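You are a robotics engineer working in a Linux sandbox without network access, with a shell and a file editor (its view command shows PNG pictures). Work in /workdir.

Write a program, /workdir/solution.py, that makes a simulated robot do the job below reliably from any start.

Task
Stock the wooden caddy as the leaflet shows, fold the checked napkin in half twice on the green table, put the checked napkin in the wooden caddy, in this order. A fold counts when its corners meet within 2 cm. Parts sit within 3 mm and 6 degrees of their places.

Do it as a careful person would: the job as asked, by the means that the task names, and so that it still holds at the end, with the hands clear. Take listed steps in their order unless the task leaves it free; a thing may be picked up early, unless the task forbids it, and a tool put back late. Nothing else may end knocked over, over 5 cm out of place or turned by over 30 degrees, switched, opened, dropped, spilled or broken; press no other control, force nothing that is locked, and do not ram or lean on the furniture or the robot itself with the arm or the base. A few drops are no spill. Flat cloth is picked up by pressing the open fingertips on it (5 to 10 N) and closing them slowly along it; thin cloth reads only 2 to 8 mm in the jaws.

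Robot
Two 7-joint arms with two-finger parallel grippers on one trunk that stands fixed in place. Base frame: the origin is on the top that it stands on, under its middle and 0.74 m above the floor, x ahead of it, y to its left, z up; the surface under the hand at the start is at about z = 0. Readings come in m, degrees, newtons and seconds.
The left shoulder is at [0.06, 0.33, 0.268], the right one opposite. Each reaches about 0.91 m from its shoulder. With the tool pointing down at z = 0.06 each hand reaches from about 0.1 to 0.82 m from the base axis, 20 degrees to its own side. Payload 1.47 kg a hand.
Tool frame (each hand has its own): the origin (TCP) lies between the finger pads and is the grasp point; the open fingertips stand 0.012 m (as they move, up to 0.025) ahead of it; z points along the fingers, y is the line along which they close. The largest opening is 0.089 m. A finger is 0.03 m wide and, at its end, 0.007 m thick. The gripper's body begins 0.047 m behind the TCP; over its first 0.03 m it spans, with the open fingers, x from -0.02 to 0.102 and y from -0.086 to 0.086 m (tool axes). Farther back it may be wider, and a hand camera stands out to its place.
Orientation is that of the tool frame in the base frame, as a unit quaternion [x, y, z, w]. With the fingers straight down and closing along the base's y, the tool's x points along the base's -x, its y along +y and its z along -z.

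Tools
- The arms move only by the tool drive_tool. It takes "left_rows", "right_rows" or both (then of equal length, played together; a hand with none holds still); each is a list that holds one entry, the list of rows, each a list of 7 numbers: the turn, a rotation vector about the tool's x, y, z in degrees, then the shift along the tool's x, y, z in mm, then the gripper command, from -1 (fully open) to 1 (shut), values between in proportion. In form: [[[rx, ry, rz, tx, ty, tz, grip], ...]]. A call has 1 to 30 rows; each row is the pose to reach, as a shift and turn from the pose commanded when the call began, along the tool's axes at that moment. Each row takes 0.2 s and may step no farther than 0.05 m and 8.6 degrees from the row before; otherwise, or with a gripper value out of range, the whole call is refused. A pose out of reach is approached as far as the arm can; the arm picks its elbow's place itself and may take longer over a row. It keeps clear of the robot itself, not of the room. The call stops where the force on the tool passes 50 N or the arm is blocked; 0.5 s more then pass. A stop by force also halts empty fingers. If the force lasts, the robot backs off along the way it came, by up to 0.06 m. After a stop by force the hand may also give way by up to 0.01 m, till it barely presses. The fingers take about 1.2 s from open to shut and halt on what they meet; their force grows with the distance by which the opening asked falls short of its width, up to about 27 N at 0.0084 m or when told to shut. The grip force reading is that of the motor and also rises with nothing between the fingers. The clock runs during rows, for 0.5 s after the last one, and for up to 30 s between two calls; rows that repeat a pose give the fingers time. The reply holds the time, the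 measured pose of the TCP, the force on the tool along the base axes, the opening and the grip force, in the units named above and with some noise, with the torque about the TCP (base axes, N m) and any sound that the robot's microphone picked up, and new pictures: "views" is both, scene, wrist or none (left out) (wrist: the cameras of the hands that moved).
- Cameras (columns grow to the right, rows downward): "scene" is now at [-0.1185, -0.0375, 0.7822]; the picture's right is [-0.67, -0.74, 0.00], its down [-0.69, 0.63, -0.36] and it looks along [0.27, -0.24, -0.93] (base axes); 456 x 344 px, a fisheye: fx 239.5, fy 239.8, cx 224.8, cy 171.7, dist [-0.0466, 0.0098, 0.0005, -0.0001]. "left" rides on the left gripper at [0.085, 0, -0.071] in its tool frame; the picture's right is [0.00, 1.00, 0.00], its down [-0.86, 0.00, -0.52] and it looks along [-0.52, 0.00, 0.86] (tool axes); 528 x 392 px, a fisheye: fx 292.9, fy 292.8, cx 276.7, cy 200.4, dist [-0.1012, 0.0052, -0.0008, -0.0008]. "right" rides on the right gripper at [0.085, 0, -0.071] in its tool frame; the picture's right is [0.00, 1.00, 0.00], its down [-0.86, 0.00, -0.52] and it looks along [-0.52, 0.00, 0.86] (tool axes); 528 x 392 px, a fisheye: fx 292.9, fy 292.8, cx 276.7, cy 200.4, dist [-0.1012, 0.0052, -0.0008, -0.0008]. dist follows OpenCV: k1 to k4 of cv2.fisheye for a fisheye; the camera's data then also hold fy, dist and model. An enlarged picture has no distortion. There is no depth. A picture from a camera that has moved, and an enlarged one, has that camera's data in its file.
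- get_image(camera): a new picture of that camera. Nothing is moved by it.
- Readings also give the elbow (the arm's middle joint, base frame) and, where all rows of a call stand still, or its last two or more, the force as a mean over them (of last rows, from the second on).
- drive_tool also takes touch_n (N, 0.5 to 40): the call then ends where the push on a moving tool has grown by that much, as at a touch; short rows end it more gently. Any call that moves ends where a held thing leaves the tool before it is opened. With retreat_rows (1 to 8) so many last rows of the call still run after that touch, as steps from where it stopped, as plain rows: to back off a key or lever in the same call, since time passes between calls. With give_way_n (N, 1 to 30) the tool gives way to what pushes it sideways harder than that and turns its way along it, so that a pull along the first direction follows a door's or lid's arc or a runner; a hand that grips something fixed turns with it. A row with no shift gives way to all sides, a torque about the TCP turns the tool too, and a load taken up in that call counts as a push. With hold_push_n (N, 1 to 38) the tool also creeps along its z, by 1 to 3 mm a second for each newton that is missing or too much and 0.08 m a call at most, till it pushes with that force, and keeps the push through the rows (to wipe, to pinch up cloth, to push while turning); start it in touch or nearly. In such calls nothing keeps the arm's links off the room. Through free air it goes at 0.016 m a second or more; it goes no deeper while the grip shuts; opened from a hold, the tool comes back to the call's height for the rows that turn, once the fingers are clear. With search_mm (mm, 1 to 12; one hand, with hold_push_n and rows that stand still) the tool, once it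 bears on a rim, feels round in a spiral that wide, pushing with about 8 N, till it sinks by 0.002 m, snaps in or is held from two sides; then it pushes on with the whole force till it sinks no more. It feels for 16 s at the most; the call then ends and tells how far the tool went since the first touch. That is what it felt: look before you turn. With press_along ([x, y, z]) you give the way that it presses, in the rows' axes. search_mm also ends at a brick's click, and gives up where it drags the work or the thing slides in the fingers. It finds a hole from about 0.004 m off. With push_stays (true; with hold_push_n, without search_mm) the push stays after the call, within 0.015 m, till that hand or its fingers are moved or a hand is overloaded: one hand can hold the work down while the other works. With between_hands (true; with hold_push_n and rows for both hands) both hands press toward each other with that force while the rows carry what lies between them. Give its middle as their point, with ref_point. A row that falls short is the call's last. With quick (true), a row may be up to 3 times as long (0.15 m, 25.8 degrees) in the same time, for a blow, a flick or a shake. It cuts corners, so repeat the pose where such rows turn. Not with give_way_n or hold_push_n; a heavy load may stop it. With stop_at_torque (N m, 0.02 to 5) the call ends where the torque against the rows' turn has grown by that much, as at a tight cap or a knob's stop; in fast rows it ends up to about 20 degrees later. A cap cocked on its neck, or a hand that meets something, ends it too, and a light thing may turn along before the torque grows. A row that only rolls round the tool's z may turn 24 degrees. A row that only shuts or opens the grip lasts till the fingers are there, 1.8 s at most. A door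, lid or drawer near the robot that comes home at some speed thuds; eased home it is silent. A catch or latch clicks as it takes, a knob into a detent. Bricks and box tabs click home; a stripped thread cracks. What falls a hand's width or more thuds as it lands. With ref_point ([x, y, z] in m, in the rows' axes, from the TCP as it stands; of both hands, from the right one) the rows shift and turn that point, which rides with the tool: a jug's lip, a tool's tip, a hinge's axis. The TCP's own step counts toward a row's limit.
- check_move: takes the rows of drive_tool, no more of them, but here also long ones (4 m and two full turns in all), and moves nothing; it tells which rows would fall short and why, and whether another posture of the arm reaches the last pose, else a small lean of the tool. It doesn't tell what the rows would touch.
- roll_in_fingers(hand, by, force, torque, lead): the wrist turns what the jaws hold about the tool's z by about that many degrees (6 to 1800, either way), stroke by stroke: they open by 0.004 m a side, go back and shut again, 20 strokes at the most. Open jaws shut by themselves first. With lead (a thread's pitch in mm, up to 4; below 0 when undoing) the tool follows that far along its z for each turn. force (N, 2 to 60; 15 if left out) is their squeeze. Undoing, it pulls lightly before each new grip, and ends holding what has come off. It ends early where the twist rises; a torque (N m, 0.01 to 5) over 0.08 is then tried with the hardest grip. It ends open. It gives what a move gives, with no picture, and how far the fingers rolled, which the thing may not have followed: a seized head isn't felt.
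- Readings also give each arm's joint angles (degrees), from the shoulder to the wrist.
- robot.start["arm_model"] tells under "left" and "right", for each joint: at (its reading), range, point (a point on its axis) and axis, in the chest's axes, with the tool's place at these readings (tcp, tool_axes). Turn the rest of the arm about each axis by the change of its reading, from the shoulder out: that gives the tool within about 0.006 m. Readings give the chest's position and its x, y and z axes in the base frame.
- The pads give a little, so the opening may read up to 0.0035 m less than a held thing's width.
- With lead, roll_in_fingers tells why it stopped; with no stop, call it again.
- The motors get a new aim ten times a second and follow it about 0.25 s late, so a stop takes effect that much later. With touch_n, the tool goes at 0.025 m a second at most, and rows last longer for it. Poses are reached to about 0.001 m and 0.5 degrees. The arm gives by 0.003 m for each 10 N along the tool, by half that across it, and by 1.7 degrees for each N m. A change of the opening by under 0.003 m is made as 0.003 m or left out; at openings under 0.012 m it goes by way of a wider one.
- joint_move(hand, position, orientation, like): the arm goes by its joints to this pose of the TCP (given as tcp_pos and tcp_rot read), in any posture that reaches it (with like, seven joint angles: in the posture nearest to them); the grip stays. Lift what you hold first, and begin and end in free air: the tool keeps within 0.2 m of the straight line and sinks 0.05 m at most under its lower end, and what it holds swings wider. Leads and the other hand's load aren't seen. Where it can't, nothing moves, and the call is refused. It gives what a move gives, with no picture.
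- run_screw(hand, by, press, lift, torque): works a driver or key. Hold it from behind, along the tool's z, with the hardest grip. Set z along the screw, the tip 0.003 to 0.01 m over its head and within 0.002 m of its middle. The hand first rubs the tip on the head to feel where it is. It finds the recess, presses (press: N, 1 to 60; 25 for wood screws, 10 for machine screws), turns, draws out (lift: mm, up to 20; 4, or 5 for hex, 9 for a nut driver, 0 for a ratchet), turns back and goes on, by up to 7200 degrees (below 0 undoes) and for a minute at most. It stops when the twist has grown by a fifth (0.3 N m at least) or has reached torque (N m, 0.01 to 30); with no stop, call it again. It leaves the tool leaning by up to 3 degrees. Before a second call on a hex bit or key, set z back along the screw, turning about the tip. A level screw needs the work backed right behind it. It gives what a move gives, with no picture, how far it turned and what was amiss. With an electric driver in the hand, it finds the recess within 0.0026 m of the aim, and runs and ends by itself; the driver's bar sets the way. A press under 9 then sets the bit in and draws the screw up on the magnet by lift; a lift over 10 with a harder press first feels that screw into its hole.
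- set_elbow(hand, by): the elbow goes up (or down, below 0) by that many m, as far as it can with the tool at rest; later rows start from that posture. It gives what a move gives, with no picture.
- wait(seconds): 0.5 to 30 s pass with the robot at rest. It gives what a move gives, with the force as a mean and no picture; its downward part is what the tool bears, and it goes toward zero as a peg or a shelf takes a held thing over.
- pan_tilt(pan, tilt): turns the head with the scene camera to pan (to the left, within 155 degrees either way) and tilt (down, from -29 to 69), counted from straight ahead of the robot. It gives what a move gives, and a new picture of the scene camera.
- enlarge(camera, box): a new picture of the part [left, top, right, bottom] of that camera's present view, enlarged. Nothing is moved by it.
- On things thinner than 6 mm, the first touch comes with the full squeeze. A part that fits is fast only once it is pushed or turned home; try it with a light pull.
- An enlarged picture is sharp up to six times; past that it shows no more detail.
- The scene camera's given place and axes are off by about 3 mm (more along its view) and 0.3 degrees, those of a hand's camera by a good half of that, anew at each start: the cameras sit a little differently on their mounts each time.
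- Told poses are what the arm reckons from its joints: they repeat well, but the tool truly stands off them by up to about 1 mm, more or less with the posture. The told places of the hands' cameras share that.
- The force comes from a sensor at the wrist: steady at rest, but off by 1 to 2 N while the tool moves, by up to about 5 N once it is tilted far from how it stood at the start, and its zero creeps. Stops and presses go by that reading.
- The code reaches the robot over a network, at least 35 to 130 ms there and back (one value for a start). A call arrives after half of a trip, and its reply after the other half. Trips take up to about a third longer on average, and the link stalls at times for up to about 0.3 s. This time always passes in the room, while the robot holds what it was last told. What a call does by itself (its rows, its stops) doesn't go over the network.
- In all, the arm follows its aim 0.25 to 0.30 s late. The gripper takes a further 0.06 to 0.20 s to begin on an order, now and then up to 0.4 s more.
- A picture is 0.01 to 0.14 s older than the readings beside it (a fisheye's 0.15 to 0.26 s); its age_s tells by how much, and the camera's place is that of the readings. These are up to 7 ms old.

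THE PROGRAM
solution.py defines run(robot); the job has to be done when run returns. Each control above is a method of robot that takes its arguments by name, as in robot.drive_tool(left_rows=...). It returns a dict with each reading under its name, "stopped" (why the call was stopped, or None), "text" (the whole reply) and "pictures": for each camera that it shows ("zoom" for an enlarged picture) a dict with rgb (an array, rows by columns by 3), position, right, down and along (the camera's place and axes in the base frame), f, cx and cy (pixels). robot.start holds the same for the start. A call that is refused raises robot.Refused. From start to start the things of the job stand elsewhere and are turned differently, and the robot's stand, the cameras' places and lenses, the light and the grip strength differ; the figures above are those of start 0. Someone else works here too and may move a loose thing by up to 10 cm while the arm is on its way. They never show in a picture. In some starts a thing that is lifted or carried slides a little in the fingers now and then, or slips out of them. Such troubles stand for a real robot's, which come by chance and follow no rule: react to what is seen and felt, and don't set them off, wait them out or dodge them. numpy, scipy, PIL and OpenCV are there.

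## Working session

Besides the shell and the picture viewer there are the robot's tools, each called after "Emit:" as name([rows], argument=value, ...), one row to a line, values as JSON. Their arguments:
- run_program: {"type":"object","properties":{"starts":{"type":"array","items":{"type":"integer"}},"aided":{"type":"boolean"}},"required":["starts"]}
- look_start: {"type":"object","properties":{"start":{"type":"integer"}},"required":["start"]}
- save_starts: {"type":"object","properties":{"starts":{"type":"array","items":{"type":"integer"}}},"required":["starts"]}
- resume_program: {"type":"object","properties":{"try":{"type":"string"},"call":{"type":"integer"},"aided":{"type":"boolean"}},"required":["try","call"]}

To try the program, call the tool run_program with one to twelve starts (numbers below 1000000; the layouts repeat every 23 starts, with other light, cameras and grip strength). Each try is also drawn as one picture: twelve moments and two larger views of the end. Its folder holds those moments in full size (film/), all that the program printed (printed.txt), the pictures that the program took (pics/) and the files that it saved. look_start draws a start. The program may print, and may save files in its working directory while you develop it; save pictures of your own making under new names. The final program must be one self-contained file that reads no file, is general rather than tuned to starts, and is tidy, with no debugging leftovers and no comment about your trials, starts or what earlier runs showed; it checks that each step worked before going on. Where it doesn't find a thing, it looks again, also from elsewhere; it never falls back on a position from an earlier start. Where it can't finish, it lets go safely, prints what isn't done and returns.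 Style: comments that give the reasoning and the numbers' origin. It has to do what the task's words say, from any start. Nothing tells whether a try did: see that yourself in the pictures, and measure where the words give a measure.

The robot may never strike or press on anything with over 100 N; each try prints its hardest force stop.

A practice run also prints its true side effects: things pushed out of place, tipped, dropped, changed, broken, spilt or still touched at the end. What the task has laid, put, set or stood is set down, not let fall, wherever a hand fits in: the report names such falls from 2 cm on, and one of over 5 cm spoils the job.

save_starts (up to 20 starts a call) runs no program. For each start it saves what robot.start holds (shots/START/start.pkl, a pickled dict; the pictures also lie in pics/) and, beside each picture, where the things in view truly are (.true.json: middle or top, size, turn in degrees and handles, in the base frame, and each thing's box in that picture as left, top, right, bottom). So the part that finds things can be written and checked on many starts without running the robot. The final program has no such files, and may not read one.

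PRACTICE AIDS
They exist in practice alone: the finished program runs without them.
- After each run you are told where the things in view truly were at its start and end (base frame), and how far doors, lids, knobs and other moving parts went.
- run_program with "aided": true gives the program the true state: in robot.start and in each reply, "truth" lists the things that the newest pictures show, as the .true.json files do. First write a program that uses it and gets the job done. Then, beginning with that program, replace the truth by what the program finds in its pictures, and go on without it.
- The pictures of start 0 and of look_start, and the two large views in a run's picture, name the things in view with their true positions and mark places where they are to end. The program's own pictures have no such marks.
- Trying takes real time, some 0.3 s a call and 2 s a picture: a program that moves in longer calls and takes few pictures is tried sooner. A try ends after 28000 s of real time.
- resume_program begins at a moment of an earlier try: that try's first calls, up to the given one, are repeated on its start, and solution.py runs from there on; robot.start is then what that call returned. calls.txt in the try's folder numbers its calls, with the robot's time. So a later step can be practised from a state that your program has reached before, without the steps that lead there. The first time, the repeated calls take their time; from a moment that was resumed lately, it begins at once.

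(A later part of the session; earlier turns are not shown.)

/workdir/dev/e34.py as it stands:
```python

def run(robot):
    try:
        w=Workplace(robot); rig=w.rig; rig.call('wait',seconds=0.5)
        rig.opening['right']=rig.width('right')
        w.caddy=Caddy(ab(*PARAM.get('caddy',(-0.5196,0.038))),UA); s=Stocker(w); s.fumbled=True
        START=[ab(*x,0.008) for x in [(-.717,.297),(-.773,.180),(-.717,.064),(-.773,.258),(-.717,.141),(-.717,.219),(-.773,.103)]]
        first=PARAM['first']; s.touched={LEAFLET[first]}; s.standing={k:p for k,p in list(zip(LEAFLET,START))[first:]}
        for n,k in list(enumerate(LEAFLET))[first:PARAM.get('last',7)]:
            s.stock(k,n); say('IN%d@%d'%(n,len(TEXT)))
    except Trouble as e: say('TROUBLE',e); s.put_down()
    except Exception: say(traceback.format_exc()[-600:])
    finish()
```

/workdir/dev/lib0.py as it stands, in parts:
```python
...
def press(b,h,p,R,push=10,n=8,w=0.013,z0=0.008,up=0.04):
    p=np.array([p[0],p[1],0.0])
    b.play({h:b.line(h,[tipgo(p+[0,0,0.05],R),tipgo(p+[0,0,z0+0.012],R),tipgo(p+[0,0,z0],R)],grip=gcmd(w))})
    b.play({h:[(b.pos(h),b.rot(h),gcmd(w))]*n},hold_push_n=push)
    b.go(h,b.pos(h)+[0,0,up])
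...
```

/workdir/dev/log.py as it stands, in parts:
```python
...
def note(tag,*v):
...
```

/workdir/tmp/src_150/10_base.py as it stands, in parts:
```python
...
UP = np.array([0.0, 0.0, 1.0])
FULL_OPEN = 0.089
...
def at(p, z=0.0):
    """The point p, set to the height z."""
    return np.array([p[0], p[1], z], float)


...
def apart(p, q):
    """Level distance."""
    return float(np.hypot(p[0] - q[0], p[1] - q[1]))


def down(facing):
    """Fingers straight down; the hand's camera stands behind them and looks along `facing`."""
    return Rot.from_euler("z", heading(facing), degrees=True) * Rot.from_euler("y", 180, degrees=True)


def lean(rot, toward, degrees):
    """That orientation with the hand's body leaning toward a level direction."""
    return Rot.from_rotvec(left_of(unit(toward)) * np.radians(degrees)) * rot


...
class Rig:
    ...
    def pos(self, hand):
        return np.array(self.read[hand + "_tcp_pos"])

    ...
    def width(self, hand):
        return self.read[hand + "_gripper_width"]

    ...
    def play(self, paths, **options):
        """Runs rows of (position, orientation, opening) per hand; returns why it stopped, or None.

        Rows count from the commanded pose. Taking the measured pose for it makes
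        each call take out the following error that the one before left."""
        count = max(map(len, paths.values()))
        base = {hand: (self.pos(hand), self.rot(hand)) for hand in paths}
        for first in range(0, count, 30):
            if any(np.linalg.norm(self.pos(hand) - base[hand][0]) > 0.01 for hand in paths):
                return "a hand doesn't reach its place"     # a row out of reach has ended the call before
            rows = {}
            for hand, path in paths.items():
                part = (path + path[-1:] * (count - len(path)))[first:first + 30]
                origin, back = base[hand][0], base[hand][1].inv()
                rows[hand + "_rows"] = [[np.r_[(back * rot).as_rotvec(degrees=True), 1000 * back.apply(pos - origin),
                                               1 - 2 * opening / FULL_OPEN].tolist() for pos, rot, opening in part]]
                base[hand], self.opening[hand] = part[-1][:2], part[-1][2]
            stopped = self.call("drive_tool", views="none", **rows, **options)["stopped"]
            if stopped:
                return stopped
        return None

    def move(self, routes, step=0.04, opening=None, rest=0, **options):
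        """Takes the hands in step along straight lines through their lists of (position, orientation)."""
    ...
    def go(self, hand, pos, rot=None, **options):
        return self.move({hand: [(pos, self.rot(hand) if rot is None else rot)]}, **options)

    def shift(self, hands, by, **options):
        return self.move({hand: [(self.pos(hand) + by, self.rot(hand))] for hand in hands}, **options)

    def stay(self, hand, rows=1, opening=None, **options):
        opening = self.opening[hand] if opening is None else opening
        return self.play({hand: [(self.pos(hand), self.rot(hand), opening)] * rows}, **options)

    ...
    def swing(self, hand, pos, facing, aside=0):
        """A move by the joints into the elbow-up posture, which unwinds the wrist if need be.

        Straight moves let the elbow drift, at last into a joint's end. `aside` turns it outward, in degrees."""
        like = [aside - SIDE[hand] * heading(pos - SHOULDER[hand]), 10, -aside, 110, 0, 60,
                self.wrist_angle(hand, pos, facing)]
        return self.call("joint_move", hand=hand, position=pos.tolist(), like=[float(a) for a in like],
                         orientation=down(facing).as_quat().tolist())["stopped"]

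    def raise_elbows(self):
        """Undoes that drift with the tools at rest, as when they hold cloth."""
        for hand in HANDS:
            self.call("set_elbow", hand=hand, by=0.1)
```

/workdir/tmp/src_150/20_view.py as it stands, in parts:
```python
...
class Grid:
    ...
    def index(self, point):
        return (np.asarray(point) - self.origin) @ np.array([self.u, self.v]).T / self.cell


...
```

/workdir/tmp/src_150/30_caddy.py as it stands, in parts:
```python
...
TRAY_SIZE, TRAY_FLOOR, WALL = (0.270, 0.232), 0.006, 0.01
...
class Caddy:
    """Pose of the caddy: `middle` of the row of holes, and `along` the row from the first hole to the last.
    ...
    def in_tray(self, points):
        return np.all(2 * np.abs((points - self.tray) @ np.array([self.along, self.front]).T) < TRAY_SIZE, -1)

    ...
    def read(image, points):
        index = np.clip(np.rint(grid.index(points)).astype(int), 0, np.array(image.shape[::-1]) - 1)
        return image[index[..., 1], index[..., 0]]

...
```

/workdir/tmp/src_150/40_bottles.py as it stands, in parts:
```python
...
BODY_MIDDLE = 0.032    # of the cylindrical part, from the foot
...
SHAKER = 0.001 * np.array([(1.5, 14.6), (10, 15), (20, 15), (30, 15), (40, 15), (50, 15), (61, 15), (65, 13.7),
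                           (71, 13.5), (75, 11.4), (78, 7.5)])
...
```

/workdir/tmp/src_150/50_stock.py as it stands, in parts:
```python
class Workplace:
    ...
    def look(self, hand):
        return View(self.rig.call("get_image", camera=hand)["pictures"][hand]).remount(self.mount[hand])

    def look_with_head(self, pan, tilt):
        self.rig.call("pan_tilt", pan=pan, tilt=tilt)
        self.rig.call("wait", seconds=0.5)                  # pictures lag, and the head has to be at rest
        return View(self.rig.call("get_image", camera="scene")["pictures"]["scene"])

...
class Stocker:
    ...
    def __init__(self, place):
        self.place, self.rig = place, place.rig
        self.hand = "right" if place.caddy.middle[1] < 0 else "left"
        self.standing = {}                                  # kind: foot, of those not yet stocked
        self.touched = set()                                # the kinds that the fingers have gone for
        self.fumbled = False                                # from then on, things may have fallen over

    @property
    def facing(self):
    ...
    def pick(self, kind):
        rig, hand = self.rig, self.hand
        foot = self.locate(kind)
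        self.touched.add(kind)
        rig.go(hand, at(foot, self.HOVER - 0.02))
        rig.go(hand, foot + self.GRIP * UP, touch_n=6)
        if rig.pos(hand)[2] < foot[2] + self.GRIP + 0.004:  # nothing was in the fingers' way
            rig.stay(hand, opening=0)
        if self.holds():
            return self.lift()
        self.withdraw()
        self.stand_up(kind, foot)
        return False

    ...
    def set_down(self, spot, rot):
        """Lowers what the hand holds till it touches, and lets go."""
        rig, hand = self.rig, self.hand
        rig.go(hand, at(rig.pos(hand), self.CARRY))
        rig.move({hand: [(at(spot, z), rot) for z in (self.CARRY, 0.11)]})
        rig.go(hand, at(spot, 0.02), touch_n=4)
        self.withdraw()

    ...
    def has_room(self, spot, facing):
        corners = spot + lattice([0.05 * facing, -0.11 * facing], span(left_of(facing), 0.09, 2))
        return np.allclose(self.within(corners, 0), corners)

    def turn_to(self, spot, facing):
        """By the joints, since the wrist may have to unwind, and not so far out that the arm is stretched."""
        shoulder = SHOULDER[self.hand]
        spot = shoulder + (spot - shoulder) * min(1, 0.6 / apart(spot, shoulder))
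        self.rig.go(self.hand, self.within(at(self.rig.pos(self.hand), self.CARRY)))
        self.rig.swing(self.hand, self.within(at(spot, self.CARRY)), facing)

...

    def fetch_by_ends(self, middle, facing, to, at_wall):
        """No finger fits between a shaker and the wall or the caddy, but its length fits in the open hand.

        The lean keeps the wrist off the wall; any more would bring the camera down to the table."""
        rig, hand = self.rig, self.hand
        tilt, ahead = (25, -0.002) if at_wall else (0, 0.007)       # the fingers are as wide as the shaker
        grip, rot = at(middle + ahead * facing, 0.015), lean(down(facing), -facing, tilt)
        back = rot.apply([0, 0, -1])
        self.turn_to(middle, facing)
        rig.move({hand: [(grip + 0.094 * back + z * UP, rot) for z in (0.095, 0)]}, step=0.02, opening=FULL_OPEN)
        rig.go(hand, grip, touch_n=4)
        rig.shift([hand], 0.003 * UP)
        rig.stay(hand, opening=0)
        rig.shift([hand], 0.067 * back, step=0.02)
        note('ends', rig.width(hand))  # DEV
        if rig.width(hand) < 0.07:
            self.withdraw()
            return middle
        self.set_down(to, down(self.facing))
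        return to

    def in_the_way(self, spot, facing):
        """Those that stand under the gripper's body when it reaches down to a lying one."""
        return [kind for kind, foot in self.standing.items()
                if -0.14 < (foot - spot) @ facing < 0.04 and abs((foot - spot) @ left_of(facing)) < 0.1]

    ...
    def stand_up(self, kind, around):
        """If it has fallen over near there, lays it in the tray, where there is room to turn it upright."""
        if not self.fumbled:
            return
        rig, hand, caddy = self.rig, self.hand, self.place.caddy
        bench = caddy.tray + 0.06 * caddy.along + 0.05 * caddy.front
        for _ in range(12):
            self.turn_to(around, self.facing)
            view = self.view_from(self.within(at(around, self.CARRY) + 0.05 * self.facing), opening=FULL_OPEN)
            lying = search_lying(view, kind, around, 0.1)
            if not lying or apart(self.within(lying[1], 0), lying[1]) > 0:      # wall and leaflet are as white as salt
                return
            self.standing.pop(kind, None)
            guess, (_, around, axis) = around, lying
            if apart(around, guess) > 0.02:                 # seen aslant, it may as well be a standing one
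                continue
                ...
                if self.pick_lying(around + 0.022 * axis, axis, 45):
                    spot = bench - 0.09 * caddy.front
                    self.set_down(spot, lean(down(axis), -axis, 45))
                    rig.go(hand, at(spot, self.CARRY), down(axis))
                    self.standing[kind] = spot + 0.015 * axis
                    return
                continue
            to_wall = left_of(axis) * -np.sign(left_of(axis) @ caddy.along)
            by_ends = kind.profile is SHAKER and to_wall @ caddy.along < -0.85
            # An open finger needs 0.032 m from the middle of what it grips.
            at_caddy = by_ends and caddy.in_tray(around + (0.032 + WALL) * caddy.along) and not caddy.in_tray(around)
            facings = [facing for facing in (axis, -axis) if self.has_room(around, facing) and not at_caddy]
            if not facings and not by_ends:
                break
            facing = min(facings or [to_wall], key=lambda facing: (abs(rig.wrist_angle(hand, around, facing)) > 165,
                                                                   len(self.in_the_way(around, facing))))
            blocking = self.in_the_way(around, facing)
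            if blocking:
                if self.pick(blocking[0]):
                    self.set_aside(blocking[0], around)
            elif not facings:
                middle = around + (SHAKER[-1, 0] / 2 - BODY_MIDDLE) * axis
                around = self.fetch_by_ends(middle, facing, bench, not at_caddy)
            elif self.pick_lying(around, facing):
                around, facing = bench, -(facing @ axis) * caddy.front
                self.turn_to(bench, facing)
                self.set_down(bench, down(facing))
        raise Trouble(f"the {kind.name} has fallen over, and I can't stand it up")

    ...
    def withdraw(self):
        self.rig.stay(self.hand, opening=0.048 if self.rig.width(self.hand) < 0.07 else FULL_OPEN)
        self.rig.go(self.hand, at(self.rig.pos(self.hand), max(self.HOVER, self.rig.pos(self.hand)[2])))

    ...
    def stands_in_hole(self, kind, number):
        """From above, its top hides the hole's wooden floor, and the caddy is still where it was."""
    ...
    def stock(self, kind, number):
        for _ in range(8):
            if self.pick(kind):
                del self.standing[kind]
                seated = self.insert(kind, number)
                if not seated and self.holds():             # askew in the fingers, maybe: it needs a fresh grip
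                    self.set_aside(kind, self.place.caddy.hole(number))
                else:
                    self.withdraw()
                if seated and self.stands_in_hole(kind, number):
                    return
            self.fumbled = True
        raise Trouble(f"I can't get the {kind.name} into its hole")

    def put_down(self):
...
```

Emit:
run_program(starts=[239,240,241,242,243,244,245,246,247,248,249,250])

```text
start 239: the program ran to its end; ended at 442 s after 264 calls; force stops 0; side effects: none; picture: runs/150_start239/film.png
truly, at the start (base frame, m): white shaker middle [0.717, -0.297, 0.048], turned 135.0 degrees; black shaker middle [0.674, -0.419, 0.048], turned 135.0 degrees; red sauce bottle middle [0.552, -0.462, 0.055], turned 135.0 degrees; green sauce bottle middle [0.729, -0.364, 0.055], turned 135.0 degrees; orange sauce bottle middle [0.607, -0.407, 0.055], turned 135.0 degrees; ranch bottle middle [0.662, -0.352, 0.055], turned 135.0 degrees; lime juice bottle middle [0.619, -0.474, 0.055], turned 135.0 degrees; checked napkin middle [0.194, 0.027, 0.014], its own corners [[0.247, 0.031, 0.001], [0.231, -0.055, 0.004], [0.12, -0.092, 0.001], [0.168, 0.155, 0.001]], 35% lying open; green table top [0.214, -0.26, 0.0], turned 135.0 degrees; wooden caddy top [0.508, -0.227, 0.006], turned 135.0 degrees; table caddy leaflet middle [0.329, -0.606, 0.133], turned 120.0 degrees; wooden caddy middle [0.486, -0.249, 0.015], turned 135.0 degrees
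truly, at the end (base frame, m): white shaker middle [0.479, -0.426, 0.048], turned 136.0 degrees; black shaker middle [0.452, -0.397, 0.048], turned 133.0 degrees; red sauce bottle middle [0.423, -0.369, 0.055], turned 135.0 degrees; green sauce bottle middle [0.394, -0.341, 0.055], turned 130.0 degrees; orange sauce bottle middle [0.366, -0.312, 0.055], turned 136.0 degrees; ranch bottle middle [0.338, -0.283, 0.055], turned 134.0 degrees; lime juice bottle middle [0.31, -0.256, 0.055], turned 131.0 degrees; checked napkin middle [0.495, -0.228, 0.01], its own corners [[0.386, -0.222, 0.008], [0.386, -0.218, 0.008], [0.38, -0.222, 0.007], [0.386, -0.222, 0.009]], 25% lying open; green table top [0.214, -0.26, 0.0], turned 135.0 degrees; wooden caddy top [0.508, -0.227, 0.006], turned 135.0 degrees; wooden caddy middle [0.486, -0.249, 0.015], turned 135.0 degrees; bottle board middle [0.654, -0.399, 0.004], turned 135.0 degrees; table caddy leaflet middle [0.329, -0.606, 0.133], turned 120.0 degrees; soup bowl middle [0.368, 0.679, 0.194], turned -135.0 degrees
Done: the caddy is stocked, and the napkin lies in it, folded twice.

start 240: the program ran to its end; ended at 413 s after 267 calls; force stops 0; side effects: none; picture: runs/150_start240/film.png
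truly, at the start (base frame, m): white shaker middle [0.717, -0.297, 0.048], turned 135.0 degrees; black shaker middle [0.674, -0.419, 0.048], turned 135.0 degrees; red sauce bottle middle [0.552, -0.462, 0.055], turned 135.0 degrees; green sauce bottle middle [0.729, -0.364, 0.055], turned 135.0 degrees; orange sauce bottle middle [0.607, -0.407, 0.055], turned 135.0 degrees; ranch bottle middle [0.662, -0.352, 0.055], turned 135.0 degrees; lime juice bottle middle [0.619, -0.474, 0.055], turned 135.0 degrees; checked napkin middle [0.194, 0.027, 0.014], its own corners [[0.247, 0.031, 0.001], [0.231, -0.056, 0.004], [0.12, -0.092, 0.001], [0.168, 0.155, 0.001]], 35% lying open; green table top [0.214, -0.26, 0.0], turned 135.0 degrees; wooden caddy top [0.508, -0.227, 0.006], turned 135.0 degrees; table caddy leaflet middle [0.296, -0.539, 0.133], turned 148.0 degrees; wooden caddy middle [0.486, -0.249, 0.015], turned 135.0 degrees; bottle board middle [0.654, -0.4, 0.004], turned 135.0 degrees
truly, at the end (base frame, m): white shaker middle [0.48, -0.426, 0.048], turned 136.0 degrees; black shaker middle [0.451, -0.397, 0.048], turned 136.0 degrees; red sauce bottle middle [0.423, -0.37, 0.055], turned 135.0 degrees; green sauce bottle middle [0.394, -0.34, 0.055], turned 134.0 degrees; orange sauce bottle middle [0.366, -0.313, 0.055], turned 135.0 degrees; ranch bottle middle [0.338, -0.284, 0.055], turned 134.0 degrees; lime juice bottle middle [0.31, -0.256, 0.055], turned 135.0 degrees; checked napkin middle [0.5, -0.225, 0.01], its own corners [[0.39, -0.22, 0.008], [0.392, -0.215, 0.007], [0.387, -0.221, 0.007], [0.391, -0.221, 0.009]], 24% lying open; green table top [0.214, -0.26, 0.0], turned 135.0 degrees; wooden caddy top [0.508, -0.227, 0.006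], turned 135.0 degrees; wooden caddy middle [0.486, -0.249, 0.015], turned 135.0 degrees; bottle board middle [0.654, -0.399, 0.004], turned 135.0 degrees; table caddy leaflet middle [0.296, -0.539, 0.133], turned 148.0 degrees; soup bowl middle [0.368, 0.679, 0.194], turned -135.0 degrees
Done: the caddy is stocked, and the napkin lies in it, folded twice.

start 241: the program ran to its end; ended at 457 s after 276 calls; force stops 0; side effects: none; picture: runs/150_start241/film.png
truly, at the start (base frame, m): white shaker middle [0.717, -0.297, 0.048], turned 135.0 degrees; black shaker middle [0.674, -0.419, 0.048], turned 135.0 degrees; red sauce bottle middle [0.552, -0.462, 0.055], turned 135.0 degrees; green sauce bottle middle [0.729, -0.364, 0.055], turned 135.0 degrees; orange sauce bottle middle [0.607, -0.407, 0.055], turned 135.0 degrees; ranch bottle middle [0.662, -0.352, 0.055], turned 135.0 degrees; lime juice bottle middle [0.619, -0.474, 0.055], turned 135.0 degrees; checked napkin middle [0.194, 0.027, 0.014], its own corners [[0.247, 0.031, 0.001], [0.231, -0.055, 0.004], [0.12, -0.092, 0.001], [0.168, 0.155, 0.001]], 35% lying open; green table top [0.214, -0.26, 0.0], turned 135.0 degrees; wooden caddy top [0.508, -0.227, 0.006], turned 135.0 degrees; table caddy leaflet middle [0.293, -0.552, 0.133], turned 147.0 degrees; wooden caddy middle [0.486, -0.249, 0.015], turned 135.0 degrees; bottle board middle [0.654, -0.399, 0.004], turned 135.0 degrees
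truly, at the end (base frame, m): white shaker middle [0.479, -0.425, 0.048], turned 135.0 degrees; black shaker middle [0.452, -0.397, 0.048], turned 134.0 degrees; red sauce bottle middle [0.423, -0.368, 0.055], turned 130.0 degrees; green sauce bottle middle [0.395, -0.34, 0.055], turned 132.0 degrees; orange sauce bottle middle [0.366, -0.312, 0.055], turned 135.0 degrees; ranch bottle middle [0.339, -0.284, 0.055], turned 135.0 degrees; lime juice bottle middle [0.31, -0.255, 0.055], turned 132.0 degrees; checked napkin middle [0.498, -0.227, 0.01], its own corners [[0.388, -0.22, 0.008], [0.389, -0.218, 0.007], [0.385, -0.223, 0.007], [0.39, -0.22, 0.009]], 24% lying open; green table top [0.214, -0.26, 0.0], turned 135.0 degrees; wooden caddy top [0.508, -0.227, 0.006], turned 135.0 degrees; wooden caddy middle [0.486, -0.249, 0.015], turned 135.0 degrees; bottle board middle [0.654, -0.399, 0.004], turned 135.0 degrees; table caddy leaflet middle [0.293, -0.552, 0.133], turned 147.0 degrees; soup bowl middle [0.368, 0.679, 0.194], turned -135.0 degrees
Done: the caddy is stocked, and the napkin lies in it, folded twice.

start 242: the program ran to its end; ended at 410 s after 261 calls; force stops 0; side effects: none; picture: runs/150_start242/film.png
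truly, at the start (base frame, m): white shaker middle [0.717, -0.297, 0.048], turned 135.0 degrees; black shaker middle [0.674, -0.419, 0.048], turned 135.0 degrees; red sauce bottle middle [0.552, -0.462, 0.055], turned 135.0 degrees; green sauce bottle middle [0.729, -0.364, 0.055], turned 135.0 degrees; orange sauce bottle middle [0.607, -0.407, 0.055], turned 135.0 degrees; ranch bottle middle [0.662, -0.352, 0.055], turned 135.0 degrees; lime juice bottle middle [0.619, -0.474, 0.055], turned 135.0 degrees; checked napkin middle [0.194, 0.027, 0.014], its own corners [[0.247, 0.031, 0.001], [0.231, -0.055, 0.004], [0.12, -0.092, 0.001], [0.168, 0.155, 0.001]], 35% lying open; green table top [0.214, -0.26, 0.0], turned 135.0 degrees; wooden caddy top [0.508, -0.227, 0.006], turned 135.0 degrees; table caddy leaflet middle [0.359, -0.606, 0.133], turned 116.0 degrees; wooden caddy middle [0.486, -0.249, 0.015], turned 135.0 degrees; bottle board middle [0.654, -0.399, 0.004], turned 135.0 degrees
truly, at the end (base frame, m): white shaker middle [0.479, -0.426, 0.048], turned 135.0 degrees; black shaker middle [0.452, -0.398, 0.048], turned 137.0 degrees; red sauce bottle middle [0.423, -0.369, 0.055], turned 130.0 degrees; green sauce bottle middle [0.394, -0.341, 0.055], turned 131.0 degrees; orange sauce bottle middle [0.366, -0.313, 0.055], turned 135.0 degrees; ranch bottle middle [0.338, -0.285, 0.055], turned 135.0 degrees; lime juice bottle middle [0.309, -0.256, 0.055], turned 135.0 degrees; checked napkin middle [0.501, -0.223, 0.011], its own corners [[0.393, -0.202, 0.008], [0.395, -0.199, 0.008], [0.388, -0.207, 0.007], [0.395, -0.202, 0.009]], 24% lying open; green table top [0.214, -0.26, 0.0], turned 135.0 degrees; wooden caddy top [0.508, -0.227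, 0.006], turned 135.0 degrees; wooden caddy middle [0.486, -0.249, 0.015], turned 135.0 degrees; bottle board middle [0.654, -0.399, 0.004], turned 135.0 degrees; table caddy leaflet middle [0.359, -0.606, 0.133], turned 116.0 degrees; soup bowl middle [0.368, 0.679, 0.194], turned -135.0 degrees
Done: the caddy is stocked, and the napkin lies in it, folded twice.

start 243: the program ran to its end; ended at 420 s after 261 calls; force stops 0; side effects: none; picture: runs/150_start243/film.png
truly, at the start (base frame, m): white shaker middle [0.717, -0.297, 0.048], turned 135.0 degrees; black shaker middle [0.674, -0.419, 0.048], turned 135.0 degrees; red sauce bottle middle [0.552, -0.462, 0.055], turned 135.0 degrees; green sauce bottle middle [0.729, -0.364, 0.055], turned 135.0 degrees; orange sauce bottle middle [0.607, -0.407, 0.055], turned 135.0 degrees; ranch bottle middle [0.662, -0.352, 0.055], turned 135.0 degrees; lime juice bottle middle [0.619, -0.474, 0.055], turned 135.0 degrees; checked napkin middle [0.194, 0.027, 0.014], its own corners [[0.247, 0.031, 0.001], [0.231, -0.055, 0.004], [0.12, -0.092, 0.001], [0.168, 0.155, 0.001]], 35% lying open; green table top [0.214, -0.26, 0.0], turned 135.0 degrees; wooden caddy top [0.508, -0.227, 0.006], turned 135.0 degrees; table caddy leaflet middle [0.33, -0.631, 0.133], turned 139.0 degrees; wooden caddy middle [0.486, -0.249, 0.015], turned 135.0 degrees; bottle board middle [0.654, -0.399, 0.004], turned 135.0 degrees
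truly, at the end (base frame, m): white shaker middle [0.479, -0.426, 0.048], turned 135.0 degrees; black shaker middle [0.452, -0.397, 0.048], turned 135.0 degrees; red sauce bottle middle [0.423, -0.369, 0.055], turned 135.0 degrees; green sauce bottle middle [0.395, -0.341, 0.055], turned 132.0 degrees; orange sauce bottle middle [0.367, -0.313, 0.055], turned 135.0 degrees; ranch bottle middle [0.338, -0.285, 0.055], turned 135.0 degrees; lime juice bottle middle [0.31, -0.257, 0.055], turned 132.0 degrees; checked napkin middle [0.499, -0.224, 0.01], its own corners [[0.391, -0.211, 0.008], [0.39, -0.208, 0.008], [0.385, -0.212, 0.007], [0.389, -0.213, 0.009]], 25% lying open; green table top [0.214, -0.26, 0.0], turned 135.0 degrees; wooden caddy top [0.508, -0.227, 0.006], turned 135.0 degrees; wooden caddy middle [0.486, -0.249, 0.015], turned 135.0 degrees; bottle board middle [0.654, -0.399, 0.004], turned 135.0 degrees; soup bowl middle [0.368, 0.679, 0.194], turned -135.0 degrees; table caddy leaflet middle [0.33, -0.631, 0.133], turned 139.0 degrees
Done: the caddy is stocked, and the napkin lies in it, folded twice.

start 244: the program ran to its end; ended at 462 s after 259 calls; force stops 0; side effects: none; picture: runs/150_start244/film.png
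truly, at the start (base frame, m): white shaker middle [0.717, -0.297, 0.048], turned 135.0 degrees; black shaker middle [0.674, -0.419, 0.048], turned 135.0 degrees; red sauce bottle middle [0.552, -0.462, 0.055], turned 135.0 degrees; green sauce bottle middle [0.729, -0.364, 0.055], turned 135.0 degrees; orange sauce bottle middle [0.607, -0.407, 0.055], turned 135.0 degrees; ranch bottle middle [0.662, -0.352, 0.055], turned 135.0 degrees; lime juice bottle middle [0.619, -0.474, 0.055], turned 135.0 degrees; checked napkin middle [0.194, 0.027, 0.014], its own corners [[0.247, 0.031, 0.001], [0.231, -0.055, 0.004], [0.12, -0.092, 0.001], [0.168, 0.155, 0.001]], 35% lying open; green table top [0.214, -0.26, 0.0], turned 135.0 degrees; wooden caddy top [0.508, -0.227, 0.006], turned 135.0 degrees; table caddy leaflet middle [0.286, -0.662, 0.133], turned 147.0 degrees; wooden caddy middle [0.486, -0.249, 0.015], turned 135.0 degrees; bottle board middle [0.654, -0.399, 0.004], turned 135.0 degrees
truly, at the end (base frame, m): white shaker middle [0.479, -0.426, 0.048], turned 135.0 degrees; black shaker middle [0.45, -0.398, 0.048], turned 130.0 degrees; red sauce bottle middle [0.423, -0.369, 0.055], turned 134.0 degrees; green sauce bottle middle [0.396, -0.34, 0.055], turned 134.0 degrees; orange sauce bottle middle [0.367, -0.312, 0.055], turned 132.0 degrees; ranch bottle middle [0.599, -0.364, 0.015], turned 134.0 degrees; lime juice bottle middle [0.619, -0.474, 0.055], turned 135.0 degrees; checked napkin middle [0.194, 0.027, 0.014], its own corners [[0.247, 0.031, 0.001], [0.231, -0.055, 0.004], [0.12, -0.092, 0.001], [0.168, 0.155, 0.001]], 35% lying open; green table top [0.214, -0.26, 0.0], turned 135.0 degrees; wooden caddy top [0.51, -0.228, 0.006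], turned 135.0 degrees; bottle board middle [0.654, -0.399, 0.004], turned 135.0 degrees; wooden caddy middle [0.487, -0.25, 0.015], turned 135.0 degrees; soup bowl middle [0.368, 0.679, 0.194], turned -135.0 degrees; table caddy leaflet middle [0.286, -0.662, 0.133], turned 147.0 degrees
I have to stop: the ranch has fallen over, and I can't stand it up. Not done: stocking the ranch, stocking the lime juice, folding the napkin, putting the napkin in the caddy.

start 245: the program ran to its end; ended at 417 s after 263 calls; force stops 0; side effects: none; picture: runs/150_start245/film.png
truly, at the start (base frame, m): white shaker middle [0.717, -0.297, 0.048], turned 135.0 degrees; black shaker middle [0.674, -0.419, 0.048], turned 135.0 degrees; red sauce bottle middle [0.552, -0.462, 0.055], turned 135.0 degrees; green sauce bottle middle [0.729, -0.364, 0.055], turned 135.0 degrees; orange sauce bottle middle [0.607, -0.407, 0.055], turned 135.0 degrees; ranch bottle middle [0.662, -0.352, 0.055], turned 135.0 degrees; lime juice bottle middle [0.619, -0.474, 0.055], turned 135.0 degrees; checked napkin middle [0.194, 0.027, 0.014], its own corners [[0.247, 0.031, 0.001], [0.231, -0.055, 0.004], [0.12, -0.092, 0.001], [0.168, 0.155, 0.001]], 35% lying open; green table top [0.214, -0.26, 0.0], turned 135.0 degrees; wooden caddy top [0.508, -0.227, 0.006], turned 135.0 degrees; table caddy leaflet middle [0.321, -0.571, 0.133], turned 128.0 degrees; wooden caddy middle [0.486, -0.249, 0.015], turned 135.0 degrees; bottle board middle [0.654, -0.399, 0.004], turned 135.0 degrees
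truly, at the end (base frame, m): white shaker middle [0.479, -0.426, 0.048], turned 136.0 degrees; black shaker middle [0.45, -0.397, 0.048], turned 135.0 degrees; red sauce bottle middle [0.421, -0.37, 0.055], turned 135.0 degrees; green sauce bottle middle [0.394, -0.341, 0.055], turned 135.0 degrees; orange sauce bottle middle [0.365, -0.313, 0.055], turned 135.0 degrees; ranch bottle middle [0.336, -0.285, 0.055], turned 137.0 degrees; lime juice bottle middle [0.308, -0.257, 0.055], turned 135.0 degrees; checked napkin middle [0.495, -0.228, 0.01], its own corners [[0.386, -0.224, 0.008], [0.387, -0.217, 0.007], [0.382, -0.222, 0.007], [0.386, -0.225, 0.009]], 25% lying open; green table top [0.214, -0.26, 0.0], turned 135.0 degrees; wooden caddy top [0.507, -0.228, 0.006], turned 135.0 degrees; wooden caddy middle [0.485, -0.25, 0.015], turned 135.0 degrees; bottle board middle [0.654, -0.399, 0.004], turned 135.0 degrees; table caddy leaflet middle [0.321, -0.571, 0.133], turned 128.0 degrees
Done: the caddy is stocked, and the napkin lies in it, folded twice.

start 246: the program ran to its end; ended at 423 s after 262 calls; force stops 0; side effects: none; picture: runs/150_start246/film.png
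truly, at the start (base frame, m): white shaker middle [0.717, -0.297, 0.048], turned 135.0 degrees; black shaker middle [0.674, -0.419, 0.048], turned 135.0 degrees; red sauce bottle middle [0.552, -0.462, 0.055], turned 135.0 degrees; green sauce bottle middle [0.729, -0.364, 0.055], turned 135.0 degrees; orange sauce bottle middle [0.607, -0.407, 0.055], turned 135.0 degrees; ranch bottle middle [0.662, -0.352, 0.055], turned 135.0 degrees; lime juice bottle middle [0.619, -0.474, 0.055], turned 135.0 degrees; checked napkin middle [0.194, 0.027, 0.014], its own corners [[0.247, 0.031, 0.001], [0.231, -0.055, 0.004], [0.12, -0.092, 0.001], [0.168, 0.155, 0.001]], 35% lying open; green table top [0.214, -0.26, 0.0], turned 135.0 degrees; wooden caddy top [0.508, -0.227, 0.006], turned 135.0 degrees; table caddy leaflet middle [0.292, -0.649, 0.133], turned 134.0 degrees; wooden caddy middle [0.486, -0.249, 0.015], turned 135.0 degrees; bottle board middle [0.654, -0.399, 0.004], turned 135.0 degrees
truly, at the end (base frame, m): white shaker middle [0.479, -0.425, 0.048], turned 135.0 degrees; black shaker middle [0.451, -0.397, 0.048], turned 135.0 degrees; red sauce bottle middle [0.423, -0.369, 0.055], turned 135.0 degrees; green sauce bottle middle [0.394, -0.34, 0.055], turned 135.0 degrees; orange sauce bottle middle [0.366, -0.312, 0.055], turned 135.0 degrees; ranch bottle middle [0.338, -0.285, 0.055], turned 135.0 degrees; lime juice bottle middle [0.31, -0.256, 0.055], turned 133.0 degrees; checked napkin middle [0.5, -0.228, 0.01], its own corners [[0.391, -0.222, 0.008], [0.391, -0.218, 0.008], [0.385, -0.223, 0.007], [0.391, -0.221, 0.009]], 25% lying open; green table top [0.214, -0.26, 0.0], turned 135.0 degrees; wooden caddy top [0.508, -0.227,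 0.006], turned 135.0 degrees; wooden caddy middle [0.486, -0.249, 0.015], turned 135.0 degrees; bottle board middle [0.654, -0.399, 0.004], turned 135.0 degrees; soup bowl middle [0.368, 0.679, 0.194], turned -135.0 degrees
Done: the caddy is stocked, and the napkin lies in it, folded twice.

start 247: the program ran to its end; ended at 408 s after 252 calls; force stops 0; side effects: none; picture: runs/150_start247/film.png
truly, at the start (base frame, m): white shaker middle [0.717, -0.297, 0.048], turned 135.0 degrees; black shaker middle [0.674, -0.419, 0.048], turned 135.0 degrees; red sauce bottle middle [0.552, -0.462, 0.055], turned 135.0 degrees; green sauce bottle middle [0.729, -0.364, 0.055], turned 135.0 degrees; orange sauce bottle middle [0.607, -0.407, 0.055], turned 135.0 degrees; ranch bottle middle [0.662, -0.352, 0.055], turned 135.0 degrees; lime juice bottle middle [0.619, -0.474, 0.055], turned 135.0 degrees; checked napkin middle [0.194, 0.027, 0.014], its own corners [[0.247, 0.031, 0.001], [0.231, -0.055, 0.004], [0.12, -0.092, 0.001], [0.168, 0.155, 0.001]], 35% lying open; green table top [0.214, -0.26, 0.0], turned 135.0 degrees; wooden caddy top [0.508, -0.227, 0.006], turned 135.0 degrees; table caddy leaflet middle [0.272, -0.558, 0.133], turned 147.0 degrees; wooden caddy middle [0.486, -0.249, 0.015], turned 135.0 degrees
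truly, at the end (base frame, m): white shaker middle [0.474, -0.428, 0.048], turned 135.0 degrees; black shaker middle [0.445, -0.4, 0.048], turned 135.0 degrees; red sauce bottle middle [0.417, -0.371, 0.055], turned 137.0 degrees; green sauce bottle middle [0.389, -0.343, 0.055], turned 134.0 degrees; orange sauce bottle middle [0.362, -0.315, 0.055], turned 136.0 degrees; ranch bottle middle [0.333, -0.285, 0.055], turned 135.0 degrees; lime juice bottle middle [0.305, -0.257, 0.055], turned 134.0 degrees; checked napkin middle [0.497, -0.234, 0.013], its own corners [[0.389, -0.229, 0.008], [0.391, -0.22, 0.008], [0.384, -0.22, 0.007], [0.39, -0.229, 0.009]], 23% lying open; green table top [0.214, -0.26, 0.0], turned 135.0 degrees; wooden caddy top [0.504, -0.231, 0.006], turned 134.0 degrees; wooden caddy middle [0.482, -0.252, 0.015], turned 134.0 degrees; bottle board middle [0.654, -0.399, 0.004], turned 135.0 degrees; table caddy leaflet middle [0.272, -0.558, 0.133], turned 147.0 degrees; soup bowl middle [0.368, 0.679, 0.194], turned -135.0 degrees
Done: the caddy is stocked, and the napkin lies in it, folded twice.

start 248: the program ran to its end; ended at 258 s after 173 calls; force stops 0; side effects: none; picture: runs/150_start248/film.png
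truly, at the start (base frame, m): white shaker middle [0.717, -0.297, 0.048], turned 135.0 degrees; black shaker middle [0.674, -0.419, 0.048], turned 135.0 degrees; red sauce bottle middle [0.552, -0.462, 0.055], turned 135.0 degrees; green sauce bottle middle [0.729, -0.364, 0.055], turned 135.0 degrees; orange sauce bottle middle [0.607, -0.407, 0.055], turned 135.0 degrees; ranch bottle middle [0.662, -0.352, 0.055], turned 135.0 degrees; lime juice bottle middle [0.619, -0.474, 0.055], turned 135.0 degrees; checked napkin middle [0.194, 0.027, 0.014], its own corners [[0.247, 0.031, 0.001], [0.231, -0.055, 0.004], [0.12, -0.092, 0.001], [0.168, 0.155, 0.001]], 35% lying open; green table top [0.214, -0.26, 0.0], turned 135.0 degrees; wooden caddy top [0.508, -0.227, 0.006], turned 135.0 degrees; table caddy leaflet middle [0.284, -0.571, 0.133], turned 121.0 degrees; wooden caddy middle [0.486, -0.249, 0.015], turned 135.0 degrees
truly, at the end (base frame, m): white shaker middle [0.476, -0.424, 0.048], turned 135.0 degrees; black shaker middle [0.449, -0.395, 0.048], turned 133.0 degrees; red sauce bottle middle [0.42, -0.366, 0.055], turned 134.0 degrees; green sauce bottle middle [0.393, -0.339, 0.055], turned 133.0 degrees; orange sauce bottle middle [0.363, -0.31, 0.055], turned 134.0 degrees; ranch bottle middle [0.335, -0.281, 0.055], turned 135.0 degrees; lime juice bottle middle [0.702, -0.617, 0.015], turned -47.0 degrees; checked napkin middle [0.194, 0.027, 0.014], its own corners [[0.247, 0.031, 0.001], [0.231, -0.055, 0.004], [0.12, -0.092, 0.001], [0.168, 0.155, 0.001]], 35% lying open; green table top [0.214, -0.26, 0.0], turned 135.0 degrees; wooden caddy top [0.507, -0.226, 0.006], turned 135.0 degrees; bottle board middle [0.654, -0.399, 0.004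], turned 135.0 degrees; wooden caddy middle [0.485, -0.247, 0.015], turned 135.0 degrees; table caddy leaflet middle [0.284, -0.571, 0.133], turned 121.0 degrees; soup bowl middle [0.368, 0.679, 0.194], turned -135.0 degrees
I have to stop: the lime juice has fallen over, and I can't stand it up. Not done: stocking the lime juice, folding the napkin, putting the napkin in the caddy.

start 249: the program ran to its end; ended at 445 s after 268 calls; force stops 0; side effects: none; picture: runs/150_start249/film.png
truly, at the start (base frame, m): white shaker middle [0.717, -0.297, 0.048], turned 135.0 degrees; black shaker middle [0.674, -0.419, 0.048], turned 135.0 degrees; red sauce bottle middle [0.552, -0.462, 0.055], turned 135.0 degrees; green sauce bottle middle [0.729, -0.364, 0.055], turned 135.0 degrees; orange sauce bottle middle [0.607, -0.407, 0.055], turned 135.0 degrees; ranch bottle middle [0.662, -0.352, 0.055], turned 135.0 degrees; lime juice bottle middle [0.619, -0.474, 0.055], turned 135.0 degrees; checked napkin middle [0.194, 0.027, 0.014], its own corners [[0.247, 0.031, 0.001], [0.231, -0.056, 0.004], [0.12, -0.092, 0.001], [0.168, 0.155, 0.001]], 35% lying open; green table top [0.214, -0.26, 0.0], turned 135.0 degrees; wooden caddy top [0.508, -0.227, 0.006], turned 135.0 degrees; table caddy leaflet middle [0.299, -0.642, 0.133], turned 149.0 degrees; wooden caddy middle [0.486, -0.249, 0.015], turned 135.0 degrees; bottle board middle [0.654, -0.4, 0.004], turned 135.0 degrees
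truly, at the end (base frame, m): white shaker middle [0.474, -0.425, 0.048], turned 135.0 degrees; black shaker middle [0.445, -0.397, 0.048], turned 134.0 degrees; red sauce bottle middle [0.418, -0.369, 0.055], turned 136.0 degrees; green sauce bottle middle [0.39, -0.34, 0.055], turned 134.0 degrees; orange sauce bottle middle [0.362, -0.311, 0.055], turned 135.0 degrees; ranch bottle middle [0.334, -0.283, 0.055], turned 134.0 degrees; lime juice bottle middle [0.306, -0.254, 0.055], turned 135.0 degrees; checked napkin middle [0.491, -0.225, 0.011], its own corners [[0.381, -0.221, 0.008], [0.384, -0.213, 0.007], [0.378, -0.222, 0.007], [0.381, -0.221, 0.009]], 24% lying open; green table top [0.214, -0.26, 0.0], turned 135.0 degrees; wooden caddy top [0.505, -0.228, 0.006], turned 134.0 degrees; wooden caddy middle [0.482, -0.25, 0.015], turned 134.0 degrees; bottle board middle [0.654, -0.399, 0.004], turned 135.0 degrees; soup bowl middle [0.368, 0.679, 0.194], turned -135.0 degrees
Done: the caddy is stocked, and the napkin lies in it, folded twice.

start 250: the program ran to its end; ended at 449 s after 280 calls; force stops 0; side effects: none; picture: runs/150_start250/film.png
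truly, at the start (base frame, m): white shaker middle [0.717, -0.297, 0.048], turned 135.0 degrees; black shaker middle [0.674, -0.419, 0.048], turned 135.0 degrees; red sauce bottle middle [0.552, -0.462, 0.055], turned 135.0 degrees; green sauce bottle middle [0.729, -0.364, 0.055], turned 135.0 degrees; orange sauce bottle middle [0.607, -0.407, 0.055], turned 135.0 degrees; ranch bottle middle [0.662, -0.352, 0.055], turned 135.0 degrees; lime juice bottle middle [0.619, -0.474, 0.055], turned 135.0 degrees; checked napkin middle [0.194, 0.027, 0.014], its own corners [[0.247, 0.031, 0.001], [0.231, -0.055, 0.004], [0.12, -0.092, 0.001], [0.168, 0.155, 0.001]], 35% lying open; green table top [0.214, -0.26, 0.0], turned 135.0 degrees; wooden caddy top [0.508, -0.227, 0.006], turned 135.0 degrees; table caddy leaflet middle [0.298, -0.626, 0.133], turned 128.0 degrees; wooden caddy middle [0.486, -0.249, 0.015], turned 135.0 degrees; bottle board middle [0.654, -0.399, 0.004], turned 135.0 degrees
truly, at the end (base frame, m): white shaker middle [0.479, -0.425, 0.048], turned 134.0 degrees; black shaker middle [0.451, -0.398, 0.048], turned 135.0 degrees; red sauce bottle middle [0.423, -0.369, 0.055], turned 133.0 degrees; green sauce bottle middle [0.394, -0.34, 0.055], turned 134.0 degrees; orange sauce bottle middle [0.367, -0.312, 0.055], turned 135.0 degrees; ranch bottle middle [0.339, -0.284, 0.055], turned 135.0 degrees; lime juice bottle middle [0.31, -0.256, 0.055], turned 132.0 degrees; checked napkin middle [0.496, -0.223, 0.01], its own corners [[0.387, -0.214, 0.008], [0.387, -0.212, 0.007], [0.384, -0.215, 0.007], [0.388, -0.215, 0.009]], 25% lying open; green table top [0.214, -0.26, 0.0], turned 135.0 degrees; wooden caddy top [0.508, -0.227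, 0.006], turned 135.0 degrees; wooden caddy middle [0.486, -0.249, 0.015], turned 135.0 degrees; bottle board middle [0.654, -0.399, 0.004], turned 135.0 degrees; soup bowl middle [0.368, 0.679, 0.194], turned -135.0 degrees
Done: the caddy is stocked, and the napkin lies in it, folded twice.
```

```bash
cd /workdir && python3 - <<'E'
p='src/50_stock.py'; s=open(p).read()
old=s[s.index("    def fetch_by_ends("):s.index("    def in_the_way(")]
new='''    def lean_in(self, spot, facing, opening):
        """Comes down by the wall till the fingers touch something.

        The lean keeps the wrist off the wall; any more would bring the camera down to the table."""
        rig, hand, rot = self.rig, self.hand, lean(down(facing), -facing, 25)
        self.turn_to(spot, facing)
        rig.move({hand: [(at(spot - back * facing, z), rot) for back, z in ((0.04, 0.195), (0.04, 0.1), (0, 0.07))]},
                 step=0.02, opening=opening)
        rig.go(hand, at(spot, 0.015), touch_n=4)

    def fetch_from_wall(self, middle, facing, to):
        """No finger fits between the wall and a shaker that has rolled there, but its length fits in the open hand."""
        rig, hand = self.rig, self.hand
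        self.lean_in(middle - 0.002 * facing, facing, FULL_OPEN)
        rig.shift([hand], 0.003 * UP)
        rig.stay(hand, opening=0)
        rig.shift([hand], 0.06 * UP - 0.03 * facing, step=0.02)
        note('ends', rig.width(hand))  # DEV
        if rig.width(hand) < 0.07:
            self.withdraw()
            return middle
        self.set_down(to, down(self.facing))
        return to

    def roll_from_wall(self, middle, facing):
        """A bottle is too long for that grip. Pressed by the fingertips, it rolls half as far as they go.

        They bear 25 degrees off its top, so they have to sink by half that angle, and by 1.5 mm to press."""
        rig, hand = self.rig, self.hand
        self.lean_in(middle - 0.007 * facing, facing, 0.025)
        rig.move({hand: [(rig.pos(hand) - back * facing + up * UP, rig.rot(hand))
                         for back, up in ((0, -0.0015), (0.03, -0.0085), (0.06, 0.02), (0.06, 0.1))]}, step=0.016)

    def slide_caddy(self, by):
        """Takes the caddy by its far wall, in line with its weight, and slides it that far along its holes."""
        rig, hand, caddy = self.rig, self.hand, self.place.caddy
        wall = caddy.tray + (TRAY_SIZE[0] + WALL) / 2 * caddy.along - 0.04 * caddy.front
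        self.turn_to(wall, -caddy.front)
        rig.move({hand: [(at(wall, z), down(-caddy.front)) for z in (self.CARRY, 0.07)]}, opening=0.04)
        if not rig.go(hand, at(wall, 0.038), touch_n=4):
            rig.stay(hand, opening=0)
            if rig.width(hand) > WALL / 2:
                rig.shift([hand], by * caddy.along, step=0.005)
                self.place.caddy, self.slid = Caddy(caddy.middle + by * caddy.along, caddy.along), self.slid + by
                self.standing = {kind: foot + by * caddy.along * caddy.in_tray(foot)
                                 for kind, foot in self.standing.items()}
        self.withdraw()
        self.turn_to(wall, self.facing)

'''
s=s.replace(old,new)
old=s[s.index("            by_ends = kind.profile is SHAKER"):s.index("            facing = min(facings or")]
new='''            lengthwise = to_wall @ caddy.along < -0.85
            # Beside the caddy's wall, where an open finger needs 0.032 m from the middle of what it grips.
            if lengthwise and not self.slid and 0 < (caddy.tray - around) @ caddy.along - TRAY_SIZE[0] / 2 < WALL + 0.032:
                self.slide_caddy(0.03)
                continue
            facings = [facing for facing in (axis, -axis) if self.has_room(around, facing)]
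            if not facings and not lengthwise:
                break
'''
new=new.replace("""            if lengthwise and not self.slid and 0 < (caddy.tray - around) @ caddy.along - TRAY_SIZE[0] / 2 < WALL + 0.032:
""","""            gap = (caddy.tray - around) @ caddy.along - TRAY_SIZE[0] / 2 - WALL
            if lengthwise and 0 < gap < 0.032 and not self.slid:
""").replace("# Beside the caddy's wall, where an open finger needs 0.032 m from the middle of what it grips.","# Beside the caddy there may be no room for an open finger, which reaches out by 0.032 m.")
s=s.replace(old,new)
s=s.replace("""            elif not facings:
                middle = around + (SHAKER[-1, 0] / 2 - BODY_MIDDLE) * axis
                around = self.fetch_by_ends(middle, facing, bench, not at_caddy)
""","""            elif not facings and kind.profile is SHAKER:
                around = self.fetch_from_wall(around + (SHAKER[-1, 0] / 2 - BODY_MIDDLE) * axis, facing, bench)
            elif not facings:
                self.roll_from_wall(around, facing)
""")
s=s.replace("""        rig, hand, caddy = self.rig, self.hand, self.place.caddy
        bench = caddy.tray + 0.06 * caddy.along + 0.05 * caddy.front
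        for _ in range(12):
""","""        rig, hand = self.rig, self.hand
        for _ in range(20):
            caddy = self.place.caddy
            bench = caddy.tray + 0.06 * caddy.along + 0.05 * caddy.front
""")
s=s.replace("""                if seated and self.stands_in_hole(kind, number):
                    return
""","""                if seated and self.stands_in_hole(kind, number):
                    if self.slid:
                        self.slide_caddy(-self.slid)
                    return
""")
s=s.replace("""        self.fumbled = False                                # from then on, things may have fallen over
""","""        self.fumbled = False                                # from then on, things may have fallen over
        self.slid = 0.0                                     # how far the caddy has been moved to reach one
""")
open(p,'w').write(s)
p='dev/e34.py'; s=open(p).read()
s=s.replace("first=PARAM['first'];","first=min(range(7),key=lambda i:apart(START[i],rig.pos('right')));").replace("[first:PARAM.get('last',7)]","[first:first+PARAM.get('count',1)]")
open(p,'w').write(s)
for s in (244,248):
    L=[l.split() for l in open(f'runs/150_start{s}/calls.txt') if l[0].isdigit()]
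    t=''.join({'drive_tool':'d','get_image':'I','joint_move':'J','pan_tilt':'P','wait':'w','set_elbow':'e'}.get(l[3],'?') for l in L)
    j=t.index('J',25); print(s,j,t[j-32:j],t[j:j+30])
E
./mkp.sh e34 "dict(count=1)"; awk 'length>120' src/50_stock.py
```

```text
244 122 dIddddddIdddddddIdIdIdddddddIdId JdIdJdIdJdddddddJdIdJdddddddJd
248 140 IdIddddddIddddddIdIdIdddddddIdId JdIddIddIddIddIddIddIddIddIdJd
```

Emit:
resume_program(try="150_start244", call=118)

```text
start 244: the program ran to its end; ended at 231 s after 35 calls; force stops 0; side effects: none; picture: runs/151_start244/film.png
truly, at the start (base frame, m): white shaker middle [0.717, -0.297, 0.048], turned 135.0 degrees; black shaker middle [0.674, -0.419, 0.048], turned 135.0 degrees; red sauce bottle middle [0.552, -0.462, 0.055], turned 135.0 degrees; green sauce bottle middle [0.729, -0.364, 0.055], turned 135.0 degrees; orange sauce bottle middle [0.607, -0.407, 0.055], turned 135.0 degrees; ranch bottle middle [0.662, -0.352, 0.055], turned 135.0 degrees; lime juice bottle middle [0.619, -0.474, 0.055], turned 135.0 degrees; checked napkin middle [0.194, 0.027, 0.014], its own corners [[0.247, 0.031, 0.001], [0.231, -0.055, 0.004], [0.12, -0.092, 0.001], [0.168, 0.155, 0.001]], 35% lying open; green table top [0.214, -0.26, 0.0], turned 135.0 degrees; wooden caddy top [0.508, -0.227, 0.006], turned 135.0 degrees; table caddy leaflet middle [0.286, -0.662, 0.133], turned 147.0 degrees; wooden caddy middle [0.486, -0.249, 0.015], turned 135.0 degrees; bottle board middle [0.654, -0.399, 0.004], turned 135.0 degrees
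truly, at the end (base frame, m): white shaker middle [0.479, -0.425, 0.048], turned 135.0 degrees; black shaker middle [0.45, -0.397, 0.048], turned 131.0 degrees; red sauce bottle middle [0.423, -0.368, 0.055], turned 135.0 degrees; green sauce bottle middle [0.395, -0.34, 0.055], turned 135.0 degrees; orange sauce bottle middle [0.366, -0.312, 0.055], turned 132.0 degrees; ranch bottle middle [0.593, -0.369, 0.015], turned 135.0 degrees; lime juice bottle middle [0.619, -0.474, 0.055], turned 135.0 degrees; checked napkin middle [0.194, 0.027, 0.014], its own corners [[0.247, 0.031, 0.001], [0.231, -0.055, 0.004], [0.12, -0.092, 0.001], [0.168, 0.155, 0.001]], 35% lying open; green table top [0.214, -0.26, 0.0], turned 135.0 degrees; wooden caddy top [0.508, -0.227, 0.006], turned 135.0 degrees; bottle board middle [0.654, -0.399, 0.004], turned 135.0 degrees; wooden caddy middle [0.486, -0.249, 0.015], turned 135.0 degrees; soup bowl middle [0.368, 0.679, 0.194], turned -135.0 degrees
short@2 Rmild0.00 short@8 short@10 
 L mild 0.45 -546,15 98  TROUBLE I can't find the mild sauce standing anywhere elb-246@26 real 279
```

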